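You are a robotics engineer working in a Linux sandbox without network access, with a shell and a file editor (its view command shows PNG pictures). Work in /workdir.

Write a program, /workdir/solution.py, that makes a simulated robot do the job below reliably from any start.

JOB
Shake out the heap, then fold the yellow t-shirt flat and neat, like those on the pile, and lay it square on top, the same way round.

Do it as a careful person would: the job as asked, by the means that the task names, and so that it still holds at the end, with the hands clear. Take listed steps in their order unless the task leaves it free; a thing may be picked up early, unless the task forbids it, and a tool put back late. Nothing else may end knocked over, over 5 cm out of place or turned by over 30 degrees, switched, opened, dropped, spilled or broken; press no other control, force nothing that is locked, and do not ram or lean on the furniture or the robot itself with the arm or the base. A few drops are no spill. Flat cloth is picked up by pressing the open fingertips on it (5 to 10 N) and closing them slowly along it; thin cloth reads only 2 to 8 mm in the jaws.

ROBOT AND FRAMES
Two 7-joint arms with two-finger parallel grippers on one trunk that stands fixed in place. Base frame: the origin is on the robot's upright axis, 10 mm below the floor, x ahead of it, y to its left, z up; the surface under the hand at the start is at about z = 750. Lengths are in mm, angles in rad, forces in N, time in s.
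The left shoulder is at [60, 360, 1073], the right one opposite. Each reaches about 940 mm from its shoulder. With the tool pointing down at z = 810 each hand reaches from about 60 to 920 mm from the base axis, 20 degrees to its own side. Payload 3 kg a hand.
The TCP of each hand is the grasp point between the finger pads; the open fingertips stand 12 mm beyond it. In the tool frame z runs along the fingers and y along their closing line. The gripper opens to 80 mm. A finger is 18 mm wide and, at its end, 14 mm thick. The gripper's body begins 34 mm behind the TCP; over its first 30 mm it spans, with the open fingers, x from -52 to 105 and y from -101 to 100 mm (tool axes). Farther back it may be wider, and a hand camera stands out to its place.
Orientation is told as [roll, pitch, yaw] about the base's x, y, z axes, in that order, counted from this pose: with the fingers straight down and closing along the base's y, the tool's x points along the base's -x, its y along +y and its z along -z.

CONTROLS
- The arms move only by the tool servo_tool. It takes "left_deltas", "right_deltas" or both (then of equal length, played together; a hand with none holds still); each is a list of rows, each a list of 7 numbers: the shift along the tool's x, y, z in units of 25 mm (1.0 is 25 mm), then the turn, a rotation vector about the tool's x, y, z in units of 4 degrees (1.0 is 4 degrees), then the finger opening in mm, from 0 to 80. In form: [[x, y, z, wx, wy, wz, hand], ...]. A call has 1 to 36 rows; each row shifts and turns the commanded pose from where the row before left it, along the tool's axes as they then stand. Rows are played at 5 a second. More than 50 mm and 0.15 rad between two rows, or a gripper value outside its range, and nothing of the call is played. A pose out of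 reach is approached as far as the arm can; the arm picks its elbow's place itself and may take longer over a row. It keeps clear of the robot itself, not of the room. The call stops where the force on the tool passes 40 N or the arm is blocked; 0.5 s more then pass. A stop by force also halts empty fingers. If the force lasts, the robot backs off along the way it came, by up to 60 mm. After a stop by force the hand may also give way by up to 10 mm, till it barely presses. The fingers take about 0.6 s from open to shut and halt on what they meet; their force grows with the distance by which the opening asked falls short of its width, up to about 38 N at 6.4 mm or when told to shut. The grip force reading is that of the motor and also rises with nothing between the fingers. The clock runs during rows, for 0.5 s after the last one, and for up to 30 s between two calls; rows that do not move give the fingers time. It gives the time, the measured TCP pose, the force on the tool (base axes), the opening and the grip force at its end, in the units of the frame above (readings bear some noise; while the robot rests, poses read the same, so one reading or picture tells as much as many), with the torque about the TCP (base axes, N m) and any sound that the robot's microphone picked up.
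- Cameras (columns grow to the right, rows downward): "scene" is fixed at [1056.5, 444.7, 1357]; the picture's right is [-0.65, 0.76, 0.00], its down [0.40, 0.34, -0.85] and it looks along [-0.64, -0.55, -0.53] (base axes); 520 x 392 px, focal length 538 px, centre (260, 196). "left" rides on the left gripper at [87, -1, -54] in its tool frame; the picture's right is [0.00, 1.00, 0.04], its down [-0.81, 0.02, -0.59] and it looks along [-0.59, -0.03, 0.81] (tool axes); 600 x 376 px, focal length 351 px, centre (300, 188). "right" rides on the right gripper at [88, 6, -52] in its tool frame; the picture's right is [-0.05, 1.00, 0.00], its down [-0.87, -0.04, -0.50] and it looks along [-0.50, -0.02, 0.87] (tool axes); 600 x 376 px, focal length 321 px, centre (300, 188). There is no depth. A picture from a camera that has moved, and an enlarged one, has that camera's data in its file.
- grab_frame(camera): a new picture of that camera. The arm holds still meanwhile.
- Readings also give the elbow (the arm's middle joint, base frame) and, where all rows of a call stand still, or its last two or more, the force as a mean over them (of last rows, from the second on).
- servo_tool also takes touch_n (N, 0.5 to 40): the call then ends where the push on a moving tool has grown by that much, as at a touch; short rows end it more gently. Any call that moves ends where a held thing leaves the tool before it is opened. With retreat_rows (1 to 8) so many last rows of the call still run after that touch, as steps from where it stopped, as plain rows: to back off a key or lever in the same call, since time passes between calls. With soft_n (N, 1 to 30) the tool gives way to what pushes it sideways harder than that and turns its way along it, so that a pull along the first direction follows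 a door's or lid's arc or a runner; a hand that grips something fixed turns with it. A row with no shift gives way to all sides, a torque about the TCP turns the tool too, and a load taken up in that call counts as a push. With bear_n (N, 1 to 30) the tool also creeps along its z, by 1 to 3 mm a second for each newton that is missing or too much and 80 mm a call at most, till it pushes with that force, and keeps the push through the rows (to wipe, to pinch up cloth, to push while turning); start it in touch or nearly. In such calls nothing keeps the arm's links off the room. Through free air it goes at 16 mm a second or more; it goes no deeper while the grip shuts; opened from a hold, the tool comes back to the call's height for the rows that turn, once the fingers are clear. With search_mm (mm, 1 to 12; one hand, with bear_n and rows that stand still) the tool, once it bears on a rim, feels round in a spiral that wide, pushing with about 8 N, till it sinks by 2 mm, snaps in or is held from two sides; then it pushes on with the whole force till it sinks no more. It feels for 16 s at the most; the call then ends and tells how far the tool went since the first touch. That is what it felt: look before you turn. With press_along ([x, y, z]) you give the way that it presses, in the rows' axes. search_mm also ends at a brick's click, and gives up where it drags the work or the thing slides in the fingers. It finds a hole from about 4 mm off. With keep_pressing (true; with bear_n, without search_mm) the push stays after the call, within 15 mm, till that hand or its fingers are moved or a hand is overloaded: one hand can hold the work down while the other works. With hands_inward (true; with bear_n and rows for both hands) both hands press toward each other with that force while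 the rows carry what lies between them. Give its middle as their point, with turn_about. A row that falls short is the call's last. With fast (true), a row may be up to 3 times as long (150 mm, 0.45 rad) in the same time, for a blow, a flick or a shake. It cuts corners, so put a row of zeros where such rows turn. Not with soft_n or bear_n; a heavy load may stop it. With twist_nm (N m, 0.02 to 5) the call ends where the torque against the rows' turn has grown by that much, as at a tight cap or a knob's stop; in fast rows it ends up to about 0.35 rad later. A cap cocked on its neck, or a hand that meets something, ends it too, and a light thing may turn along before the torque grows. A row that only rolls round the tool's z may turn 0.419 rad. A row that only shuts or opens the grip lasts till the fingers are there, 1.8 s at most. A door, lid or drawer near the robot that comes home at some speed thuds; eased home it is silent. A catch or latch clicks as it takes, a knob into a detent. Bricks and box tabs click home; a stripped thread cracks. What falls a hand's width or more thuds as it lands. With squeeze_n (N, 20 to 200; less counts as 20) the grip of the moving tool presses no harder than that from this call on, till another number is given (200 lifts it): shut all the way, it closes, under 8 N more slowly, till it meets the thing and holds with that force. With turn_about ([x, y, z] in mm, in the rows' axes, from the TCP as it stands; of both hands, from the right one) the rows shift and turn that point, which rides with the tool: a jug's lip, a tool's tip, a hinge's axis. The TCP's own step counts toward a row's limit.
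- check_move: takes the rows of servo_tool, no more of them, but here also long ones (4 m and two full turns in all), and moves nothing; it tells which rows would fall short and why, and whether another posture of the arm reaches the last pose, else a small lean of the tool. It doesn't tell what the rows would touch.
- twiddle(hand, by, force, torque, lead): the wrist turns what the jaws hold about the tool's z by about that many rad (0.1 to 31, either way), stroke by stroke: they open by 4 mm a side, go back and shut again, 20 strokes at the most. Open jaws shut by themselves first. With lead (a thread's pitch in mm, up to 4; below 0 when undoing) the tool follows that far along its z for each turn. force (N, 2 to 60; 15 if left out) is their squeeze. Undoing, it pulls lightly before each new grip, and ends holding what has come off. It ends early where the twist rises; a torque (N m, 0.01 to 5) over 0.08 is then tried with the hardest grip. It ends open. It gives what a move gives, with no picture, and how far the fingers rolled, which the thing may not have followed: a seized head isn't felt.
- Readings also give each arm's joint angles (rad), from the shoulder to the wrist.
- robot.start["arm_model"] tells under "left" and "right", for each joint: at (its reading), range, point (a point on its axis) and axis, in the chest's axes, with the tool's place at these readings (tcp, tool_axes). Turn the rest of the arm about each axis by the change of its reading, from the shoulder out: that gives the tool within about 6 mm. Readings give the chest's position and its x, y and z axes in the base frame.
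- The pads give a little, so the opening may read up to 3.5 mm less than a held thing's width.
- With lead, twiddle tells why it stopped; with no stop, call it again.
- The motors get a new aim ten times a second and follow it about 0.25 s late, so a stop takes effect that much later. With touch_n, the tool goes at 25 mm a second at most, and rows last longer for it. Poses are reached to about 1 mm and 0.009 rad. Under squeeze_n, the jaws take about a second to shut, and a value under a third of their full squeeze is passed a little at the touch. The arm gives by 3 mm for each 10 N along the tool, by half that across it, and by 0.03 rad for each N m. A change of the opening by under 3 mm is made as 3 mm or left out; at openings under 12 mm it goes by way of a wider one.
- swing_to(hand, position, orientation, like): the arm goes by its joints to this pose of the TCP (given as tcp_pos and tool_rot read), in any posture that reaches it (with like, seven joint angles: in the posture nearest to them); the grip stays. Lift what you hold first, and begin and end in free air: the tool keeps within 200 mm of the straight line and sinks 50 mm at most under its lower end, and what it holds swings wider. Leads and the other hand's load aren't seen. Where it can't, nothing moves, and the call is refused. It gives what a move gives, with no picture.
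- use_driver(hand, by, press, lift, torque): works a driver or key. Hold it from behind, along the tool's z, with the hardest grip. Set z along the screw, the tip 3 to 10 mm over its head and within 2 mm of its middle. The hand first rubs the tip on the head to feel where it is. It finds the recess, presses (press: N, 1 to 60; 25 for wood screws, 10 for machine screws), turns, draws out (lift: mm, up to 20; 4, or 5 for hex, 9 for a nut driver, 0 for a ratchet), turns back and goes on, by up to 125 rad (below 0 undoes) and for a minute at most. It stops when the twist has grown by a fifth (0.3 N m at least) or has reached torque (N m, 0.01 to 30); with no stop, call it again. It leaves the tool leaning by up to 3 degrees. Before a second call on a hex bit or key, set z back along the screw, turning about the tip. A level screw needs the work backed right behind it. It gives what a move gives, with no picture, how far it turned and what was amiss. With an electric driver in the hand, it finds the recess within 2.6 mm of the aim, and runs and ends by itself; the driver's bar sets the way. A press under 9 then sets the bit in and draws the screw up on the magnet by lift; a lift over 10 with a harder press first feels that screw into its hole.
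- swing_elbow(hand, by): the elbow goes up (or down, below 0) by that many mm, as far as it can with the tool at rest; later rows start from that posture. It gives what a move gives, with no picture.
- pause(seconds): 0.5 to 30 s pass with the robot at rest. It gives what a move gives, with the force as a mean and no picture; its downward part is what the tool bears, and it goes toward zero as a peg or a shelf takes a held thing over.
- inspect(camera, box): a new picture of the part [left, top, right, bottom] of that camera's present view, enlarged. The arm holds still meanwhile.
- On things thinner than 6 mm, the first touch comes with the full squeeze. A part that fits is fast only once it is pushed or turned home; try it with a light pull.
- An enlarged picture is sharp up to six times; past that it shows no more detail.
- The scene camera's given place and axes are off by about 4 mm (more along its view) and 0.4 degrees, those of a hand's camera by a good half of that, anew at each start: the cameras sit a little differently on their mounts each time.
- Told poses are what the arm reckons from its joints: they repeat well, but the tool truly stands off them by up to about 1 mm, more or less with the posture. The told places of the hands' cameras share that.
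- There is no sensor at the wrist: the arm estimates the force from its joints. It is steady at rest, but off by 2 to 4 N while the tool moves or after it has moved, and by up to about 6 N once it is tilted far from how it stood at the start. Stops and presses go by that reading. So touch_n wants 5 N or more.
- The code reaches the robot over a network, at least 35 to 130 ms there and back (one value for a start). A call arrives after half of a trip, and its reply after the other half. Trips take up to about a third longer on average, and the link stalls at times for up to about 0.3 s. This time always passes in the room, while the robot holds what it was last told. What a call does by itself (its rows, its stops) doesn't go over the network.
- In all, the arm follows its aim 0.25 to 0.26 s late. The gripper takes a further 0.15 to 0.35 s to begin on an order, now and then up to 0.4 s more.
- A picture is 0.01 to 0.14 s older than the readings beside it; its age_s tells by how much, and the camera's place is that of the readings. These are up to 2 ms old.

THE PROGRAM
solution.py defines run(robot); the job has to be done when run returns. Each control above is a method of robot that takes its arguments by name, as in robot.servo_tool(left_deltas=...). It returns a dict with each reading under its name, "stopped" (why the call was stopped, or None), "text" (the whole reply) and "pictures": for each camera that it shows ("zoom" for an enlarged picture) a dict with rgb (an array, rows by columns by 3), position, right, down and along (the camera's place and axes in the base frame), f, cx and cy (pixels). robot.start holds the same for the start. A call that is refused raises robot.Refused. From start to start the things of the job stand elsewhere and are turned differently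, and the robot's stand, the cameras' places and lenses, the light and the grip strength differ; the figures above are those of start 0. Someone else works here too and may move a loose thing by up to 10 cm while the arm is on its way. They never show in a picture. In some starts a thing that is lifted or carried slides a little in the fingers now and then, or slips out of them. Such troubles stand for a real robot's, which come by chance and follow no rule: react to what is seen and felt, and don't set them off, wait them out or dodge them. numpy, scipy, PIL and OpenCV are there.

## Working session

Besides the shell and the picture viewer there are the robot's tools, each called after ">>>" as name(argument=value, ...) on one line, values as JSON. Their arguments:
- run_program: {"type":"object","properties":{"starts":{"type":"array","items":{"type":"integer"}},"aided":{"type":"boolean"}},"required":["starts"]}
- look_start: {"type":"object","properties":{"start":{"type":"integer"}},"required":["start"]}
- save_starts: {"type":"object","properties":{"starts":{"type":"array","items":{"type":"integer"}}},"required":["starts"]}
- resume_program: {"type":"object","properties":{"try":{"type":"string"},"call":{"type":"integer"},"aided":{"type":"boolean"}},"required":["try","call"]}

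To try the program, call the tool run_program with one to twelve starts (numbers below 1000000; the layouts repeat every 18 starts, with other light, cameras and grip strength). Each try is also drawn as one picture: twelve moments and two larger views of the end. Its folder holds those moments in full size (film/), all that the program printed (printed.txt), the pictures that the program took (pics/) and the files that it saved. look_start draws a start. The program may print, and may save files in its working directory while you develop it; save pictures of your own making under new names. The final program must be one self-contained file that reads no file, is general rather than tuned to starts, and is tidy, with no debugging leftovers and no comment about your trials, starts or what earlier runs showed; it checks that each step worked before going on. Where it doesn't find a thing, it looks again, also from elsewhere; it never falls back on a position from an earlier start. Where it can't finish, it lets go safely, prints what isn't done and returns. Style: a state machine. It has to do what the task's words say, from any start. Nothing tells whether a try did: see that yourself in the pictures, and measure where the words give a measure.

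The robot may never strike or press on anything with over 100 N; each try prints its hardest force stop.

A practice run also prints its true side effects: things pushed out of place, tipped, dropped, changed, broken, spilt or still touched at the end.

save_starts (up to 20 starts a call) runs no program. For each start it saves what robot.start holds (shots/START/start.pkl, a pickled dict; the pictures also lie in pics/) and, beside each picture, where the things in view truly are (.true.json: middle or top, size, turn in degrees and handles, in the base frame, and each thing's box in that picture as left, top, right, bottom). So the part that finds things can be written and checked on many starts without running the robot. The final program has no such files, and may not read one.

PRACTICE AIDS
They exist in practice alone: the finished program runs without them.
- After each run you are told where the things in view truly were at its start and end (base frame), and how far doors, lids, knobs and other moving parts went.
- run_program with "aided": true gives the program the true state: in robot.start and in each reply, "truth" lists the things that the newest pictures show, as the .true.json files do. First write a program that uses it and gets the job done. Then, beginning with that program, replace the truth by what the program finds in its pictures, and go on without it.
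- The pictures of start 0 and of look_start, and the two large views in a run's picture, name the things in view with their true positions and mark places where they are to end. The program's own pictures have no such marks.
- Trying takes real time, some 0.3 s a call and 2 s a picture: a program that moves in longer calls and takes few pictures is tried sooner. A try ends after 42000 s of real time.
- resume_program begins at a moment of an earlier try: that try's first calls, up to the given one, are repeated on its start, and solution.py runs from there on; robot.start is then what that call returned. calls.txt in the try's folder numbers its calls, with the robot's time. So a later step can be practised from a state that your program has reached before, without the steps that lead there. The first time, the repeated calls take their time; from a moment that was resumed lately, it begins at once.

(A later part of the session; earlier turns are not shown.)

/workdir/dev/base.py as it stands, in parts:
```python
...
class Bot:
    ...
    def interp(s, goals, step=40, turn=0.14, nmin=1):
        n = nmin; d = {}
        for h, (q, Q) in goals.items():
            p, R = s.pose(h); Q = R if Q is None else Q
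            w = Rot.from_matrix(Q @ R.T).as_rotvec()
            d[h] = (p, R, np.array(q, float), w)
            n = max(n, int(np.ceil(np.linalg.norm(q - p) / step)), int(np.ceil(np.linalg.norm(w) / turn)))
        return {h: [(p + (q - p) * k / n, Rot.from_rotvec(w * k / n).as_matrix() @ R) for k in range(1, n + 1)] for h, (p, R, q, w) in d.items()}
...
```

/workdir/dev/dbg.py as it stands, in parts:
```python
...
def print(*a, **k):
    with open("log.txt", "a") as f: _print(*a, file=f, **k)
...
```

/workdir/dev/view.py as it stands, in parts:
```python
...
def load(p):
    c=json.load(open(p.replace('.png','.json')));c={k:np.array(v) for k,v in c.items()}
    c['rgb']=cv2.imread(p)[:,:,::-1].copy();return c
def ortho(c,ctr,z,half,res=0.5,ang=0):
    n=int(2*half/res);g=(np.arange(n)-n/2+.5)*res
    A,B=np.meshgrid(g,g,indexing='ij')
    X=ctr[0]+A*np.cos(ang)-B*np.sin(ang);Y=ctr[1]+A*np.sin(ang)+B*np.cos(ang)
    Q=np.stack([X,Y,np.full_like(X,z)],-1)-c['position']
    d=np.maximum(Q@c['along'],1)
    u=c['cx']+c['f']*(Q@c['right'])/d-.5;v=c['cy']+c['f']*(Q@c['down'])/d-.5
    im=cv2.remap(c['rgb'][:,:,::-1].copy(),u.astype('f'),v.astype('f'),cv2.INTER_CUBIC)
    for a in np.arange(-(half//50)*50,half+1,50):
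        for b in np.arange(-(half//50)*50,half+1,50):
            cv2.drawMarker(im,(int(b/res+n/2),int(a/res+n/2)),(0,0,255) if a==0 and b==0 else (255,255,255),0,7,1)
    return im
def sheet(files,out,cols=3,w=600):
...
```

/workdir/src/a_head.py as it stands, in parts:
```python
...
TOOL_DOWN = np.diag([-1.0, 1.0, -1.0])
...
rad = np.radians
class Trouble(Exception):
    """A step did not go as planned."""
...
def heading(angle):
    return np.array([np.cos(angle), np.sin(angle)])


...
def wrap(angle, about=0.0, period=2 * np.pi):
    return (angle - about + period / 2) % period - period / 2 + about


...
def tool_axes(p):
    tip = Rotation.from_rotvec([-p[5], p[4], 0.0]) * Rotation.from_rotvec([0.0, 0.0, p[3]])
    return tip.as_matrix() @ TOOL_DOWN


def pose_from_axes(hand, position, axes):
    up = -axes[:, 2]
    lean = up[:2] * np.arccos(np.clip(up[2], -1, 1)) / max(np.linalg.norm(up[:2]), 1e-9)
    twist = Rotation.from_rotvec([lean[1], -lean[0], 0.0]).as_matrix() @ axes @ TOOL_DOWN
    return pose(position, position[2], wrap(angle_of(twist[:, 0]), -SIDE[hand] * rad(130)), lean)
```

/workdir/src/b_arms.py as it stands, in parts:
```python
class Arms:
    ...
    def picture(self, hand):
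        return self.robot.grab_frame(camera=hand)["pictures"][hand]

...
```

View /workdir/pics/sheet.png

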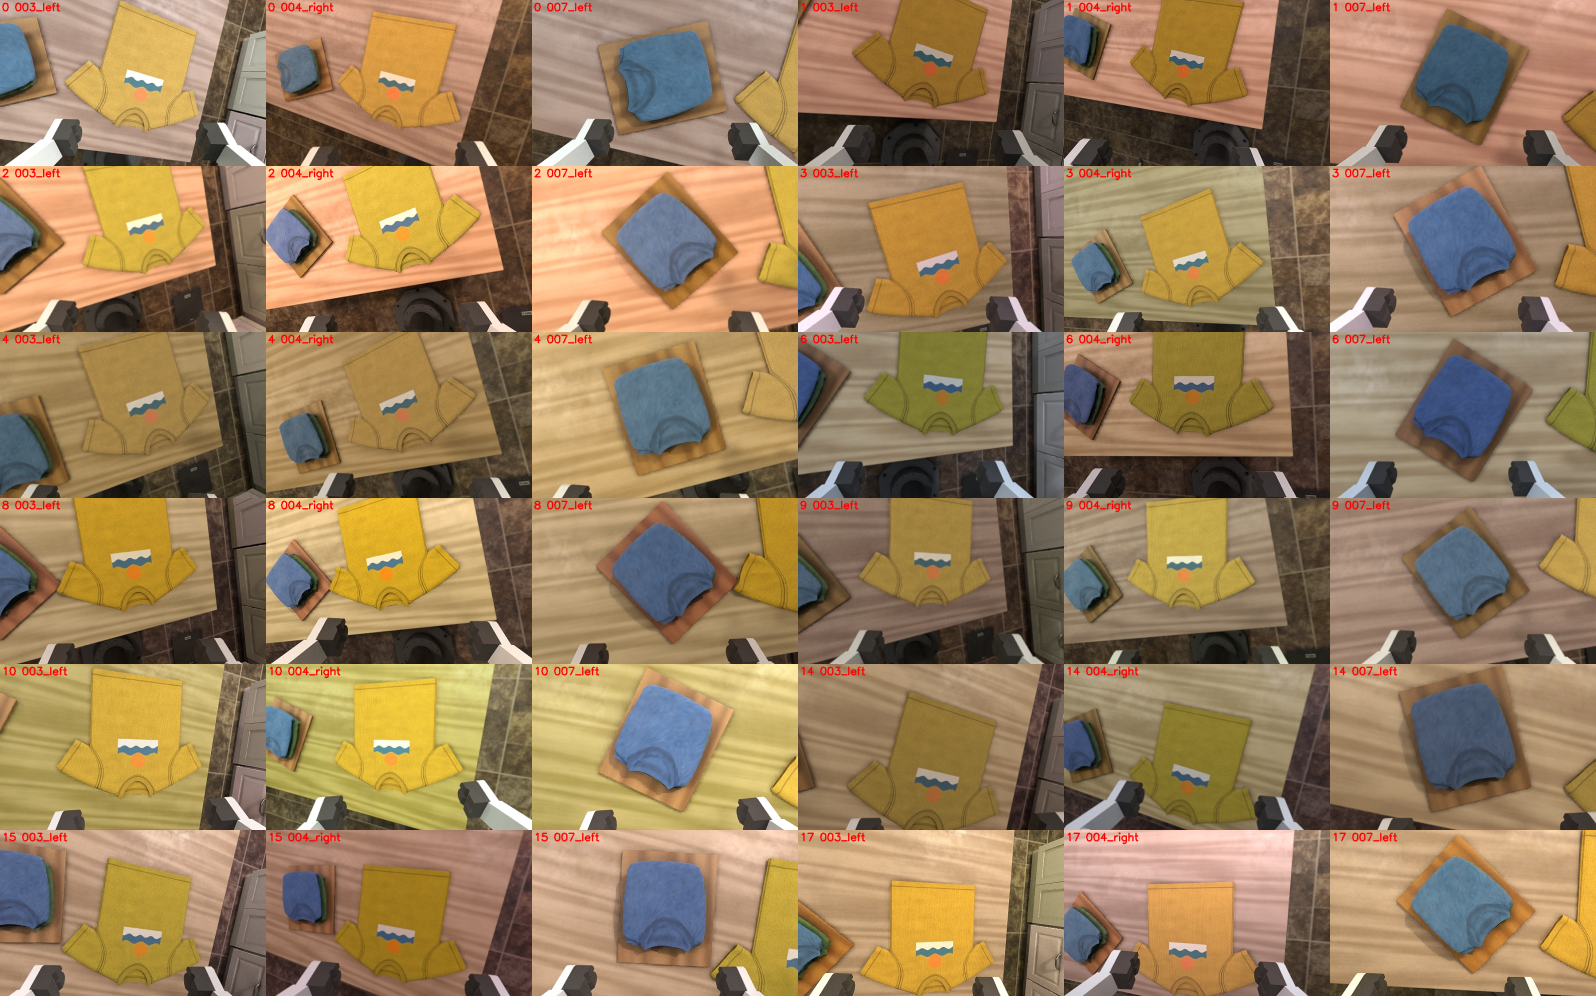

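```bash
cd /workdir; cat > src/c_vision.py <<'E'

# A map is a view from straight above: rows run along the base's x, columns along its y.
CELL = 1.5
MAP_CORNER = np.array([150.0, -480.0])
MAP_XY = MAP_CORNER + CELL * np.stack(np.mgrid[:640, :820], axis=-1)

# A t-shirt's shape as (down from the back of the neck, sideways); its size is fitted.
COLLAR_TIP, CUFF_TOP, CUFF_LOW, ARMPIT, HEM_CORNER = (-12, 47), (81, 214), (153, 171), (140, 134), (343, 134)
HALF_OUTLINE = np.array([(0, 0), (-1, 30), COLLAR_TIP, CUFF_TOP, CUFF_LOW, ARMPIT, HEM_CORNER, (343, 0)], float)
OUTLINE = np.vstack([HALF_OUTLINE, HALF_OUTLINE[-2::-1] * [1, -1]])


class Frame:
    """A garment's place: s runs down from its neck, t sideways toward the robot's left."""

    def __init__(self, origin, angle):
        self.origin, self.angle = np.array(origin, float), angle
        self.yaw = wrap(angle, 0.0, np.pi)
        self.down, self.left = heading(angle), heading(self.yaw + np.pi / 2)

    def at(self, s, t):
        return self.origin + np.multiply.outer(s, self.down) + np.multiply.outer(t, self.left)

    def local(self, xy):
        return (xy - self.origin) @ np.array([self.down, self.left]).T


class View:
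    """A hand camera's picture in logarithmic colours, without the hand's own fingers."""

    def __init__(self, picture, hand_pose, opening):
        self.picture = picture
        self.colours = np.log(cv2.GaussianBlur(picture["rgb"].astype(np.float32), (0, 0), 1.0) + 8)
        self.clear = np.ones(self.colours.shape[:2], np.uint8)
        for side in (1, -1):
            finger = np.array([(x, side * (opening / 2 + y), z) for x in (-13, 13)
                               for y, z in ((-3, 15), (17, 15), (-3, -34), (32, -34))])
            pixels = self.pixels(hand_pose[:3] + finger @ tool_axes(hand_pose).T)
            cv2.fillConvexPoly(self.clear, cv2.convexHull(pixels.astype(np.int32)), 0)

    def pixels(self, points):
        p = self.picture
        rays = points - p["position"]
        depth = np.maximum(rays @ p["along"], 1.0)
        return np.stack([p["cx"] - 0.5 + p["f"] * (rays @ p["right"]) / depth,
                         p["cy"] - 0.5 + p["f"] * (rays @ p["down"]) / depth], axis=-1).astype(np.float32)

    def maps(self, z):
        """Yellowness, redness and brightness of the plane at height z, and where it is seen."""
        pixels = self.pixels(np.dstack([MAP_XY, np.full(MAP_XY.shape[:2], z)]))
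        red, green, blue = cv2.split(cv2.remap(self.colours, pixels, None, cv2.INTER_LINEAR,
                                               borderMode=cv2.BORDER_REPLICATE))
        seen = cv2.remap(self.clear, pixels, None, cv2.INTER_NEAREST) > 0
        return (red + green) / 2 - blue, red - green, (red + green) / 2, seen


def sample(field, xy):
    cells = np.moveaxis((np.asarray(xy) - MAP_CORNER) / CELL, -1, 0)
    return ndimage.map_coordinates(field.astype(np.float32, copy=False), cells, order=1,
                                   mode="nearest", output=float)


def along_line(corners, spacing=6.0):
    corners = np.asarray(corners, float)
    run = np.r_[0, np.cumsum(np.linalg.norm(np.diff(corners, axis=0), axis=1))]
    stations = np.linspace(0, run[-1], int(run[-1] / spacing) + 2)
    return np.stack([np.interp(stations, run, c) for c in corners.T], axis=1)


def filled(polygon):
    mask = np.zeros(MAP_XY.shape[:2], np.uint8)
    cv2.fillPoly(mask, [np.round((polygon - MAP_CORNER)[:, ::-1] / CELL).astype(np.int32)], 1)
    return mask > 0


def depth_in(mask):
    """How far each cell lies inside the mask; negative outside."""
    inside, outside = (cv2.distanceTransform(m.astype(np.uint8), cv2.DIST_L2, 0) for m in (mask, ~mask))
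    return CELL * np.where(mask, inside - 0.5, 0.5 - outside)


def opened(mask, width):
    size = int(width / CELL) | 1
    disc = cv2.getStructuringElement(cv2.MORPH_ELLIPSE, (size, size))
    return cv2.morphologyEx(mask.astype(np.uint8), cv2.MORPH_OPEN, disc) > 0


def largest_blob(mask):
    labels, count = ndimage.label(mask)
    if not count:
        return mask
    return ndimage.binary_fill_holes(labels == 1 + np.argmax(np.bincount(labels.ravel())[1:]))


def area(mask):
    return mask.sum() * CELL ** 2


def blend(fields, weights):
    return sum(f * w for f, w in zip(fields, weights)) / np.maximum(sum(weights), 1e-6)


def fit(misses, guess, scales):
    """The parameters that make misses(parameters) smallest, and the misses that remain."""
    guess, scales = np.array(guess, float), np.array(scales, float)
    result = optimize.least_squares(lambda x: misses(guess + (x - 10) * scales), np.full(len(guess), 10.0),
                                    loss="soft_l1", f_scale=1.5, diff_step=0.03, max_nfev=60)
    return guess + (result.x - 10) * scales, np.abs(result.fun)


def search_shirt(views, z):
    """The place where a t-shirt's outline has most yellow inside against outside, and that contrast."""
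    maps = [view.maps(z) for view in views.values()]
    seen = [m[3] for m in maps]
    yellow = blend([m[0] - np.median(m[0][m[3]]) for m in maps], seen)
    coarse = 4
    yellow = cv2.resize(np.maximum(yellow, 0).astype(np.float32), None, fx=1 / coarse, fy=1 / coarse,
                        interpolation=cv2.INTER_AREA)
    best = (-np.inf, None)
    for angle in rad(np.arange(0, 360, 4)):
        shirt = Frame(-170 * heading(angle), angle)
        shape = np.zeros((101, 101), np.uint8)
        cv2.fillPoly(shape, [np.round(shirt.at(*OUTLINE.T)[:, ::-1] / (coarse * CELL) + 50).astype(np.int32)], 1)
        inner = shape - cv2.erode(shape, np.ones((7, 7)))
        outer = cv2.dilate(shape, np.ones((7, 7))) - shape
        score = cv2.filter2D(yellow, -1, inner / inner.sum() - outer / outer.sum(), borderType=cv2.BORDER_CONSTANT)
        if score.max() > best[0]:
            cell = np.array(np.unravel_index(score.argmax(), score.shape))
            best = (score.max(), Frame(shirt.origin + MAP_CORNER + (cell * coarse + 1.5) * CELL, angle))
    return best[1], best[0]


class ClothColour:
    """How one camera shows the shirt's yellow against the table."""

    def __init__(self, view, shirt, z):
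        yellow, red, _, seen = view.maps(z)
        depth = depth_in(filled(shirt.at(*OUTLINE.T)))
        cloth, table = seen & (depth > 12), seen & (depth < -10) & (depth > -40)
        if min(cloth.sum(), table.sum()) < 1000:
            raise Trouble("too little of the shirt is in view")
        self.cloth = np.median(yellow[cloth]), np.median(red[cloth])
        self.table = np.percentile(yellow[table], 70), np.median(red[table])

    def share(self, yellow, red):
        """About 1 on the cloth, 0 on anything else."""
        share = np.clip((yellow - self.table[0]) / (self.cloth[0] - self.table[0]), 0, 1)
        tint = np.abs(red - self.table[1] - share * (self.cloth[1] - self.table[1]))
        return share * np.clip((0.11 - tint) / 0.06, 0, 1)


def cloth_mask(views, colours, z, within=True):
    """The shirt's outline at height z; each camera counts most for what lies under it."""
    shares, weights = [], []
    for hand, view in views.items():
        yellow, red, _, seen = view.maps(z)
        shares.append(colours[hand].share(yellow, red))
        weights.append(seen / (1 + np.sum((MAP_XY - view.picture["position"][:2]) ** 2, axis=-1) / 200 ** 2))
    return largest_blob(opened((blend(shares, weights) > 0.55) & within, 7))


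def fit_outline(mask, guess, points, size):
    """Lay points of the shirt's shape on the mask's edge: frame, (length, width) scale and misses."""
    depth = depth_in(mask)

    def misses(p):
        return np.r_[sample(depth, Frame(p[:2], p[2]).at(*(points * p[3:]).T)), 60 * (p[3:] - size)]

    p, left_over = fit(misses, [*guess.origin, guess.angle, *size], [1, 1, 0.004, 0.004, 0.006])
    return Frame(p[:2], p[2]), p[3:], left_over[:-2]


def fit_cuff(mask, shirt, side, size):
    """The middle of a sleeve's cuff, the way the sleeve points, and how well it fits."""
    depth = depth_in(mask)
    half = np.linalg.norm(np.subtract(CUFF_TOP, CUFF_LOW) * size) / 2 - 2
    shape = along_line([(-55, -half), (0, -half), (0, half), (-18, half)], 4.0)
    middle = np.add(CUFF_TOP, CUFF_LOW) * size / 2
    offsets = np.stack(np.mgrid[-36:38:2, -56:18:2], axis=-1).reshape(-1, 2)
    best = (np.inf,)
    for droop in rad(np.arange(10, 82, 3)):
        out, across = np.array([np.sin(droop), np.cos(droop)]), np.array([np.cos(droop), -np.sin(droop)])
        points = (middle + offsets)[:, None] + shape @ np.array([out, across])
        misses = np.minimum(np.abs(sample(depth, shirt.at(points[..., 0], side * points[..., 1]))), 15).mean(axis=1)
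        if misses.min() < best[0]:
            best = (misses.min(), middle + offsets[misses.argmin()], out)
    return best[1], best[2], best[0]


def find_table(views, shirt, z):
    """The table's near right corner as a frame, or None where its edges do not stand out."""
    maps = [view.maps(z)[2:] for view in views.values()]
    corners = shirt.at(*OUTLINE.T)

    def edge(inward, along):
        offsets = (corners @ inward).min() + np.arange(-220, 16, 2.0)
        stations = np.arange((corners @ along).min() + 20, (corners @ along).max(), 8.0)
        grid = offsets[:, None, None] * inward + stations[None, :, None] * along
        total = count = 0
        for bright, seen in maps:
            values, known = sample(bright, grid), sample(seen, grid) > 0.99
            known = known[4:] & known[:-4]
            total += (np.clip(values[4:] - values[:-4], -0.6, 0.6) * known).sum(axis=1)
            count += known.sum(axis=1)
        steps = ndimage.uniform_filter1d(total / np.maximum(count, len(stations) / 2), 3)
        return steps.max(), offsets[2 + steps.argmax()]

    found = []
    for angle in shirt.yaw + rad(np.arange(-25, 25.5, 0.5)):
        ahead, left = heading(angle), heading(angle + np.pi / 2)
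        (near_step, near), (right_step, right) = edge(ahead, left), edge(left, ahead)
        found.append((near_step + right_step, min(near_step, right_step), Frame(near * ahead + right * left, angle)))
    _, weakest, corner = max(found, key=lambda f: f[0])
    return corner if weakest > 0.2 else None


def spot_pile(views, z, within):
    """The middle of a folded garment that is neither yellow nor wood, or None."""
    maps = [view.maps(z) for view in views.values()]
    cool = blend([m[1] < np.median(m[1][m[3]]) - 0.25 for m in maps], [m[3] for m in maps]) > 0.4
    blob = largest_blob(opened(cool & within, 45))
    return MAP_XY[blob].mean(axis=0) if area(blob) > 5000 else None


def extent(points, frame):
    """The lowest and highest (s, t) of the points."""
    local = frame.local(points)
    return local.min(axis=0), local.max(axis=0)


def edge_angle(mask):
    """The direction of a roughly rectangular mask's edges, up to quarter turns."""
    smooth = cv2.GaussianBlur(mask.astype(np.float32), (0, 0), 4)
    slope = cv2.Scharr(smooth, -1, 0, 1) + 1j * cv2.Scharr(smooth, -1, 1, 0)
    slope = slope[np.abs(slope) > 0.5]
    angle = np.angle(np.sum(np.abs(slope) * np.exp(4j * np.angle(slope)))) / 4
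    for _ in range(3):
        off = wrap(np.angle(slope) - angle, 0.0, np.pi / 2)
        angle += np.average(off, weights=np.abs(slope) * np.exp(-(off / 0.2) ** 2))
    return angle


def measure_pile(view, middle, z):
    """The top garment's frame, set at its middle, and its (length, width); None if it is unclear."""
    yellow, red, bright, seen = view.maps(z)
    reach = np.linalg.norm(MAP_XY - middle, axis=-1)
    core = seen & (reach < 35)
    if not core.any():
        return None
    alike = np.hypot(yellow - np.median(yellow[core]), red - np.median(red[core])) < 0.3
    mask = largest_blob(opened(alike & seen & (reach < 200), 5))
    if not 12000 < area(mask) < 50000 or not seen[depth_in(mask) > -4].all():
        return None
    points, found = MAP_XY[mask], []
    for angle in edge_angle(mask) + np.arange(4) * np.pi / 2:
        frame = Frame(points.mean(axis=0), angle)
        low, high = extent(points, frame)
        s, t = (frame.local(points) - [low[0], (low[1] + high[1]) / 2]).T
        t = t / (high[1] - low[1])
        tips = max(s[(side * t > 0.18) & (side * t < 0.36)].min() for side in (1, -1))
        notch = s[np.abs(t) < 0.1].min() - tips
        ribbing = bright[mask].mean() - bright[mask][(np.abs(t) < 0.25) & (s > 12) & (s < 58)].mean()
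        found.append((notch / 7 + ribbing / 0.1, Frame(frame.at(*(low + high) / 2), angle), high - low))
    found.sort(key=lambda f: -f[0])
    return found[0][1:] if found[0][0] - found[1][0] > 0.4 else None

E
cat > dev/off.py <<'E'
import glob,pickle,sys,time,os
sys.path.insert(0,'dev')
from view import sheet
for f in ('a_head','b_arms','c_vision','d_job'):
    if os.path.exists(f'src/{f}.py'): exec(compile(open(f'src/{f}.py').read(),f,'exec'))
np.set_printoptions(precision=2,suppress=True,linewidth=200)
def lv(f):
    p=pickle.load(open(f,'rb'));p['rgb']=cv2.imdecode(p['rgb'],1);h=f.split('_')[-1][:-4];r=p['readings']
    ax=Rotation.from_euler('xyz',r[h+'_tool_rot']).as_matrix()@TOOL_DOWN
    return h,View(p,pose_from_axes(h,r[h+'_tcp_pos'],ax),r[h+'_opening'])
def rundirs(n): return sorted(glob.glob(f'runs/{n}_*'),key=lambda d:int(''.join(c for c in d.split('start')[1].split('_')[0] if c.isdigit())))
def rgbmap(v,z):
    px=v.pixels(np.dstack([MAP_XY,np.full(MAP_XY.shape[:2],z)]));return cv2.remap(v.picture['rgb'][:,:,::-1].copy(),px,None,1)
def draw(im,xy,col,closed=False): cv2.polylines(im,[np.round((np.array(xy)-MAP_CORNER)[:,::-1]/CELL*8).astype('int32')],closed,col,1,cv2.LINE_AA,3)
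def outline(im,m,col): cv2.drawContours(im,cv2.findContours(m.astype('uint8'),0,1)[0],-1,col,1)
def crop(im,c,hx,hy):
    i,j=((np.array(c)-MAP_CORNER)/CELL).astype(int);a,b=int(hx/CELL),int(hy/CELL);return np.pad(im,((300,300),(300,300),(0,0)))[i+300-a:i+300+a,j+300-b:j+300+b].copy()
E
cat > dev/t1.py <<'E'
from off import *
ims=[]
for d in rundirs(sys.argv[1]):
    fs=sorted(glob.glob(d+'/p*.pkl'));V=dict(lv(f) for f in fs[:2]);pv=lv(fs[2])[1];T=pv.picture['truth'];y=T['yellow t-shirt'];zt=T['linen board']['foot_top_z'][0]
    t0=time.time()
    F,con=search_shirt(V,745);col={h:ClothColour(v,F,745) for h,v in V.items()}
    m=cloth_mask(V,col,zt+3);F,size,mi=fit_outline(m,F,along_line(OUTLINE),(1,1))
    tb=find_table(V,F,zt);on=(tb.local(MAP_XY)>-5).all(-1)
    pc=spot_pile(V,zt+36,on);P,ps=measure_pile(pv,pc,zt+36)
    cu=[fit_cuff(m,F,s,size) for s in(1,-1)]
    print(d[9:],'con %.2f'%con,'neck err',F.local(np.array(y['neck'][:2])),size,'miss %.1f %.1f'%(mi.mean(),np.percentile(mi,90)),'table %.0f'%np.degrees(tb.angle),tb.local(np.zeros(2)).round(),tb.local(F.origin).round(),'pile',P.local(pc).round(),P.local(np.array(T['linen board']['centre'][:2])).round(),'%.1f'%np.degrees(wrap(P.angle-rad(T['linen board']['yaw']-90))),ps.round(),cu[0][0].round(),'%.1fs'%(time.time()-t0))
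    im=rgbmap(V['right'],zt);outline(im,m,(255,0,0));draw(im,tb.at(np.array([500,0,0]),np.array([0,0,800])),(0,255,0));ims.append(im)
sheet(ims,'pics/sheet.png',4,400)
E
python3 dev/t1.py 009
```

```text
start0 con 0.43 neck err [2.38 1.11] [1.   1.01] miss 1.2 3.4 table -13 [-332.   93.] [ 89. 238.] pile [ 5. -3.] [-6. -3.] 0.3 [169. 158.] [116. 196.] 0.8s
start1 con 0.48 neck err [ 1.29 -0.68] [0.97 1.01] miss 3.0 8.8 table -6 [-455.  154.] [ 55. 280.] pile [  4. -22.] [-5. -7.] 0.6 [171. 159.] [115. 198.] 0.7s
start2 con 0.36 neck err [-0.37  0.8 ] [0.94 1.02] miss 4.6 14.8 table 13 [-438.  397.] [ 63. 236.] pile [ -7. -12.] [-3. -6.] 0.4 [172. 161.] [108. 200.] 0.7s
start3 con 0.45 neck err [ 2.8  -0.13] [1.   1.01] miss 1.3 3.3 table 6 [-323.  277.] [ 73. 219.] pile [-1. -7.] [-4. -5.] 0.8 [169. 157.] [117. 196.] 0.7s
start4 con 0.14 neck err [ 3.04 -1.62] [1.   1.01] miss 2.0 4.1 table 15 [-377.  395.] [ 73. 228.] pile [ 3. -5.] [-3. -8.] 0.2 [170. 158.] [117. 196.] 0.7s
start6 con 0.37 neck err [-0.6   2.99] [0.86 1.  ] miss 3.6 10.6 table 4 [-447.  292.] [ 79. 262.] pile [ 10. -13.] [-4. -3.] 0.1 [169. 157.] [111. 199.] 0.7s
start8 con 0.75 neck err [2.28 1.28] [0.98 1.  ] miss 3.1 4.6 table 10 [-415.  347.] [ 83. 281.] pile [-15.  -8.] [-5. -4.] 0.4 [167. 155.] [112. 194.] 0.7s
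start9 con 0.39 neck err [ 1.   -3.21] [0.99 1.  ] miss 2.0 5.3 table 10 [-400.  343.] [ 97. 294.] pile [-10.  -1.] [-8. -3.] 0.5 [170. 158.] [114. 194.] 0.7s
start10 con 0.36 neck err [-0.   -2.26] [1. 1.] miss 1.3 3.4 table -9 [-314.  143.] [112. 237.] pile [  8. -21.] [-4. -7.] 0.5 [168. 156.] [113. 195.] 0.7s
start14 con 0.39 neck err [-0.41  0.18] [1.   1.01] miss 1.6 4.1 table -11 [-298.  144.] [ 36. 270.] pile [ -9. -27.] [-6. -3.] 0.2 [174. 162.] [111. 198.] 0.7s
start15 con 0.71 neck err [ 3.24 -0.77] [1.01 1.01] miss 1.3 3.5 table -13 [-275.  140.] [ 78. 253.] pile [ 3. -4.] [-4. -6.] 0.4 [172. 159.] [116. 197.] 0.7sTraceback (most recent call last):
  File "/workdir/dev/t1.py", line 8, in <module>
    tb=find_table(V,F,zt);on=(tb.local(MAP_XY)>-5).all(-1)
                              ^^^^^^^^
AttributeError: 'NoneType' object has no attribute 'local'
```

```bash
cd /workdir && ls -la . src dev runs | head -100 && cat src/a_head.py src/b_arms.py
```

```text
.:
total 52
drwxr-xr-x  8 agent agent  4096 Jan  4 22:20 .
drwxr-xr-x 22 root  root   4096 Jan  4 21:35 ..
drwxr-xr-x  2 agent agent  4096 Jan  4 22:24 dev
-rw-r--r--  1 agent agent   392 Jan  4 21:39 mont.py
drwxr-xr-x  2 agent agent  4096 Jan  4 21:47 pics
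drwxr-xr-x 36 agent agent  4096 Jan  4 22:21 runs
drwxr-xr-x 41 agent agent  4096 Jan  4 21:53 shots
-rw-r--r--  1 agent agent 12217 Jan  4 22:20 solution.py
drwxr-xr-x  2 agent agent  4096 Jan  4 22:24 src
drwxr-xr-x  3 agent agent  4096 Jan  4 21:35 start0
-rw-r--r--  1 agent agent  1062 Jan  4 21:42 tr.py

dev:
total 80
drwxr-xr-x 2 agent agent 4096 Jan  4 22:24 .
drwxr-xr-x 8 agent agent 4096 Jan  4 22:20 ..
-rw-r--r-- 1 agent agent 4480 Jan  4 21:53 base.py
-rw-r--r-- 1 agent agent 7658 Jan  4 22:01 common.py
-rw-r--r-- 1 agent agent 2075 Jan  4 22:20 dbg.py
-rw-r--r-- 1 agent agent 1537 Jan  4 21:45 e1.py
-rw-r--r-- 1 agent agent  508 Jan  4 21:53 e2.py
-rw-r--r-- 1 agent agent 1032 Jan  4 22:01 e3.py
-rw-r--r-- 1 agent agent 3629 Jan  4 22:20 e4.py
-rw-r--r-- 1 agent agent 2132 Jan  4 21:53 ids.py
-rw-r--r-- 1 agent agent 1127 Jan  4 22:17 lay.py
-rw-r--r-- 1 agent agent  356 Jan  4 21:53 mkids.py
-rw-r--r-- 1 agent agent 2456 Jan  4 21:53 mock.py
-rw-r--r-- 1 agent agent  912 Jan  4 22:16 multi.py
-rw-r--r-- 1 agent agent 1263 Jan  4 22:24 off.py
-rw-r--r-- 1 agent agent 1887 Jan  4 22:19 sep.py
-rw-r--r-- 1 agent agent 1159 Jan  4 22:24 t1.py
-rw-r--r-- 1 agent agent 1816 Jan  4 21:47 view.py

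runs:
total 144
drwxr-xr-x 36 agent agent 4096 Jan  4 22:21 .
drwxr-xr-x  8 agent agent 4096 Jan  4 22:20 ..
drwxr-xr-x  3 agent agent 4096 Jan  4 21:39 002_start1
drwxr-xr-x  4 agent agent 4096 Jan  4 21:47 004_start11
drwxr-xr-x  4 agent agent 4096 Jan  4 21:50 005_start1001
drwxr-xr-x  4 agent agent 4096 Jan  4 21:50 005_start11
drwxr-xr-x  4 agent agent 4096 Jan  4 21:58 007_start101
drwxr-xr-x  4 agent agent 4096 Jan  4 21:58 007_start11
drwxr-xr-x  4 agent agent 4096 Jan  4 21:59 007_start29
drwxr-xr-x  4 agent agent 4096 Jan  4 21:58 007_start47
drwxr-xr-x  4 agent agent 4096 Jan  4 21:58 007_start65
drwxr-xr-x  4 agent agent 4096 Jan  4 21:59 007_start83
drwxr-xr-x  4 agent agent 4096 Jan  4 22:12 008_start101
drwxr-xr-x  4 agent agent 4096 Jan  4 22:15 008_start11
drwxr-xr-x  4 agent agent 4096 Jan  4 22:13 008_start119
drwxr-xr-x  4 agent agent 4096 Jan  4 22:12 008_start137
drwxr-xr-x  4 agent agent 4096 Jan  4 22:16 008_start155
drwxr-xr-x  4 agent agent 4096 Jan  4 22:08 008_start173
drwxr-xr-x  4 agent agent 4096 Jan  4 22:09 008_start191
drwxr-xr-x  4 agent agent 4096 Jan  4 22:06 008_start209
drwxr-xr-x  4 agent agent 4096 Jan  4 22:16 008_start29
drwxr-xr-x  4 agent agent 4096 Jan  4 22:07 008_start47
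drwxr-xr-x  4 agent agent 4096 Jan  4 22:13 008_start65
drwxr-xr-x  4 agent agent 4096 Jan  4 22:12 008_start83
drwxr-xr-x  4 agent agent 4096 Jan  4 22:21 009_start0
drwxr-xr-x  4 agent agent 4096 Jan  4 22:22 009_start1
drwxr-xr-x  4 agent agent 4096 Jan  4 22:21 009_start10
drwxr-xr-x  4 agent agent 4096 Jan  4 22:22 009_start14
drwxr-xr-x  4 agent agent 4096 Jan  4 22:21 009_start15
drwxr-xr-x  4 agent agent 4096 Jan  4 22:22 009_start17
drwxr-xr-x  4 agent agent 4096 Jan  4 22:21 009_start2
drwxr-xr-x  4 agent agent 4096 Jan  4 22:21 009_start3
drwxr-xr-x  4 agent agent 4096 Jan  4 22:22 009_start4
drwxr-xr-x  4 agent agent 4096 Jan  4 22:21 009_start6
drwxr-xr-x  4 agent agent 4096 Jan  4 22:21 009_start8
drwxr-xr-x  4 agent agent 4096 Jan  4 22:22 009_start9

src:
total 36
drwxr-xr-x 2 agent agent  4096 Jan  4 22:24 .
drwxr-xr-x 8 agent agent  4096 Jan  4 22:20 ..
-rw-r--r-- 1 agent agent  1824 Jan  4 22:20 a_head.py
-rw-r--r-- 1 agent agent  4689 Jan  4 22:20 b_arms.py
-rw-r--r-- 1 agent agent 12566 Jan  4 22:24 c_vision.py
"""Shake out a t-shirt, fold it like those on the pile and lay it on top.

The shirt is lifted by its shoulders, shaken and spread face down. Both sides are
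folded in, the collar end is folded over onto the hem, and one hand carries the
packet to the pile. Both hand cameras check the cloth after every step.

Lengths are in mm. A hand's pose is [x, y, z, yaw, lean x, lean y], where the lean
is the horizontal way in which the wrist tips, times the angle.
"""
import cv2
import numpy as np
from scipy import ndimage, optimize
from scipy.spatial.transform import Rotation

HANDS = ("left", "right")
SIDE = {"left": 1, "right": -1}
TOOL_DOWN = np.diag([-1.0, 1.0, -1.0])
FINGERTIP = 12.0
rad = np.radians


class Trouble(Exception):
    """A step did not go as planned."""


def unit(v):
    return np.asarray(v, float) / np.linalg.norm(v)


def heading(angle):
    return np.array([np.cos(angle), np.sin(angle)])


def angle_of(v):
    return float(np.arctan2(v[1], v[0]))


def wrap(angle, about=0.0, period=2 * np.pi):
    return (angle - about + period / 2) % period - period / 2 + about


def pose(xy, z, yaw, lean=(0.0, 0.0)):
    return np.array([xy[0], xy[1], z, yaw, lean[0], lean[1]], float)


def shifted(p, xy=(0.0, 0.0), z=0.0):
    return p + pose(xy, z, 0.0)


def at_height(p, z):
    return shifted(p, z=z - p[2])


def tool_axes(p):
    tip = Rotation.from_rotvec([-p[5], p[4], 0.0]) * Rotation.from_rotvec([0.0, 0.0, p[3]])
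    return tip.as_matrix() @ TOOL_DOWN


def pose_from_axes(hand, position, axes):
    up = -axes[:, 2]
    lean = up[:2] * np.arccos(np.clip(up[2], -1, 1)) / max(np.linalg.norm(up[:2]), 1e-9)
    twist = Rotation.from_rotvec([lean[1], -lean[0], 0.0]).as_matrix() @ axes @ TOOL_DOWN
    return pose(position, position[2], wrap(angle_of(twist[:, 0]), -SIDE[hand] * rad(130)), lean)


class Arms:
    """Moves the hands through poses in the base frame and checks that they arrive."""

    HOME_JOINTS = [0.0, -0.1, 0.0, 2.3, 0.0, 0.9, -1.6]

    def __init__(self, robot):
        self.robot = robot
        self.readings = robot.start
        self.jaws = {hand: min(80.0, robot.start[hand + "_opening"]) for hand in HANDS}
        self.mounts = {}
        for hand in HANDS:
            picture = robot.start["pictures"].get(hand) or self.picture(hand)
            axes = tool_axes(self.pose(hand))
            self.mounts[hand] = (axes.T @ (picture["position"] - self.pose(hand)[:3]),
                                 axes.T @ np.array([picture[k] for k in ("right", "down", "along")]).T)

    def pose(self, hand):
        axes = Rotation.from_euler("xyz", self.readings[hand + "_tool_rot"]).as_matrix() @ TOOL_DOWN
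        return pose_from_axes(hand, self.readings[hand + "_tcp_pos"], axes)

    def opening(self, hand):
        return self.readings[hand + "_opening"]

    def holds(self, hand):
        return self.jaws[hand] == 0 and self.opening(hand) > 0.5

    def picture(self, hand):
        return self.robot.grab_frame(camera=hand)["pictures"][hand]

    def camera_pose(self, hand, eye, target, yaw):
        """The pose that puts the hand's camera at eye, looking at target."""
        along = unit(np.subtract(target, eye))
        right = np.array([-np.sin(yaw), np.cos(yaw), 0.0])
        right = unit(right - along * (right @ along))
        offset, mount = self.mounts[hand]
        axes = np.array([right, np.cross(along, right), along]).T @ mount.T
        return pose_from_axes(hand, eye - axes @ offset, axes)

    def rows(self, routes, step, turn):
        """Cut the hands' routes, lists of poses of equal length, into servo rows."""
        here = {hand: self.pose(hand) for hand in routes}
        rows = {hand: [] for hand in routes}
        for goals in zip(*routes.values()):
            legs = {hand: goal - here[hand] for hand, goal in zip(routes, goals)}
            count = int(np.ceil(max(max(np.linalg.norm(leg[:3]) / step, np.linalg.norm(leg[3:]) / turn, 1)
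                                    for leg in legs.values())))
            for hand, leg in legs.items():
                for _ in range(count):
                    axes, there = tool_axes(here[hand]), here[hand] + leg / count
                    spin = Rotation.from_matrix(axes.T @ tool_axes(there)).as_rotvec()
                    row = np.r_[axes.T @ leg[:3] / count / 25, spin / rad(4), self.jaws[hand]]
                    rows[hand].append(row.tolist())
                    here[hand] = there
        return rows

    def play(self, rows, **options):
        self.readings = self.robot.servo_tool(**{hand + "_deltas": r for hand, r in rows.items()}, **options)
        return self.readings["stopped"]

    def follow(self, routes, step=40.0, jaws=None):
        """Go along the routes at up to step mm a row."""
        if jaws is not None:
            self.jaws.update({hand: float(jaws) for hand in routes})
        fast = step > 48
        rows = self.rows(routes, step, 0.28 if fast else 0.12)
        for first in range(0, len(next(iter(rows.values()))), 36):
            stopped = self.play({hand: r[first:first + 36] for hand, r in rows.items()}, fast=fast)
            if stopped:
                raise Trouble(stopped)
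        for hand, route in routes.items():
            miss = route[-1] - self.pose(hand)
            if np.linalg.norm(miss[:3]) > 12 or np.linalg.norm(miss[3:]) > 0.15:
                raise Trouble(f"the {hand} hand fell short by {np.linalg.norm(miss[:3]):.0f} mm")

    def go(self, goals, step=80.0, jaws=None):
        self.follow({hand: [goal] for hand, goal in goals.items()}, step, jaws)

    def can_follow(self, routes):
        rows = self.rows(routes, 150.0, 0.5)
        reply = self.robot.check_move(**{hand + "_deltas": r[:36] for hand, r in rows.items()})
        return "every row is in reach" in reply["text"]

    def part(self, low):
        """Draw both hands straight out to their own sides, no lower than low."""
        goals = {}
        for hand in HANDS:
            goal = self.pose(hand)
            goal[1] = SIDE[hand] * max(SIDE[hand] * goal[1], 220)
            goals[hand] = at_height(goal, max(goal[2], low))
        self.go(goals)

    def enter(self, goals, jaws):
        """Bring the hands to their goals from their own sides, already turned."""
        routes = {}
        for hand, goal in goals.items():
            beside = shifted(goal, z=70)
            beside[1] = SIDE[hand] * max(SIDE[hand] * goal[1], 200)
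            routes[hand] = [beside, goal]
        self.follow(routes, 80.0, jaws)
```

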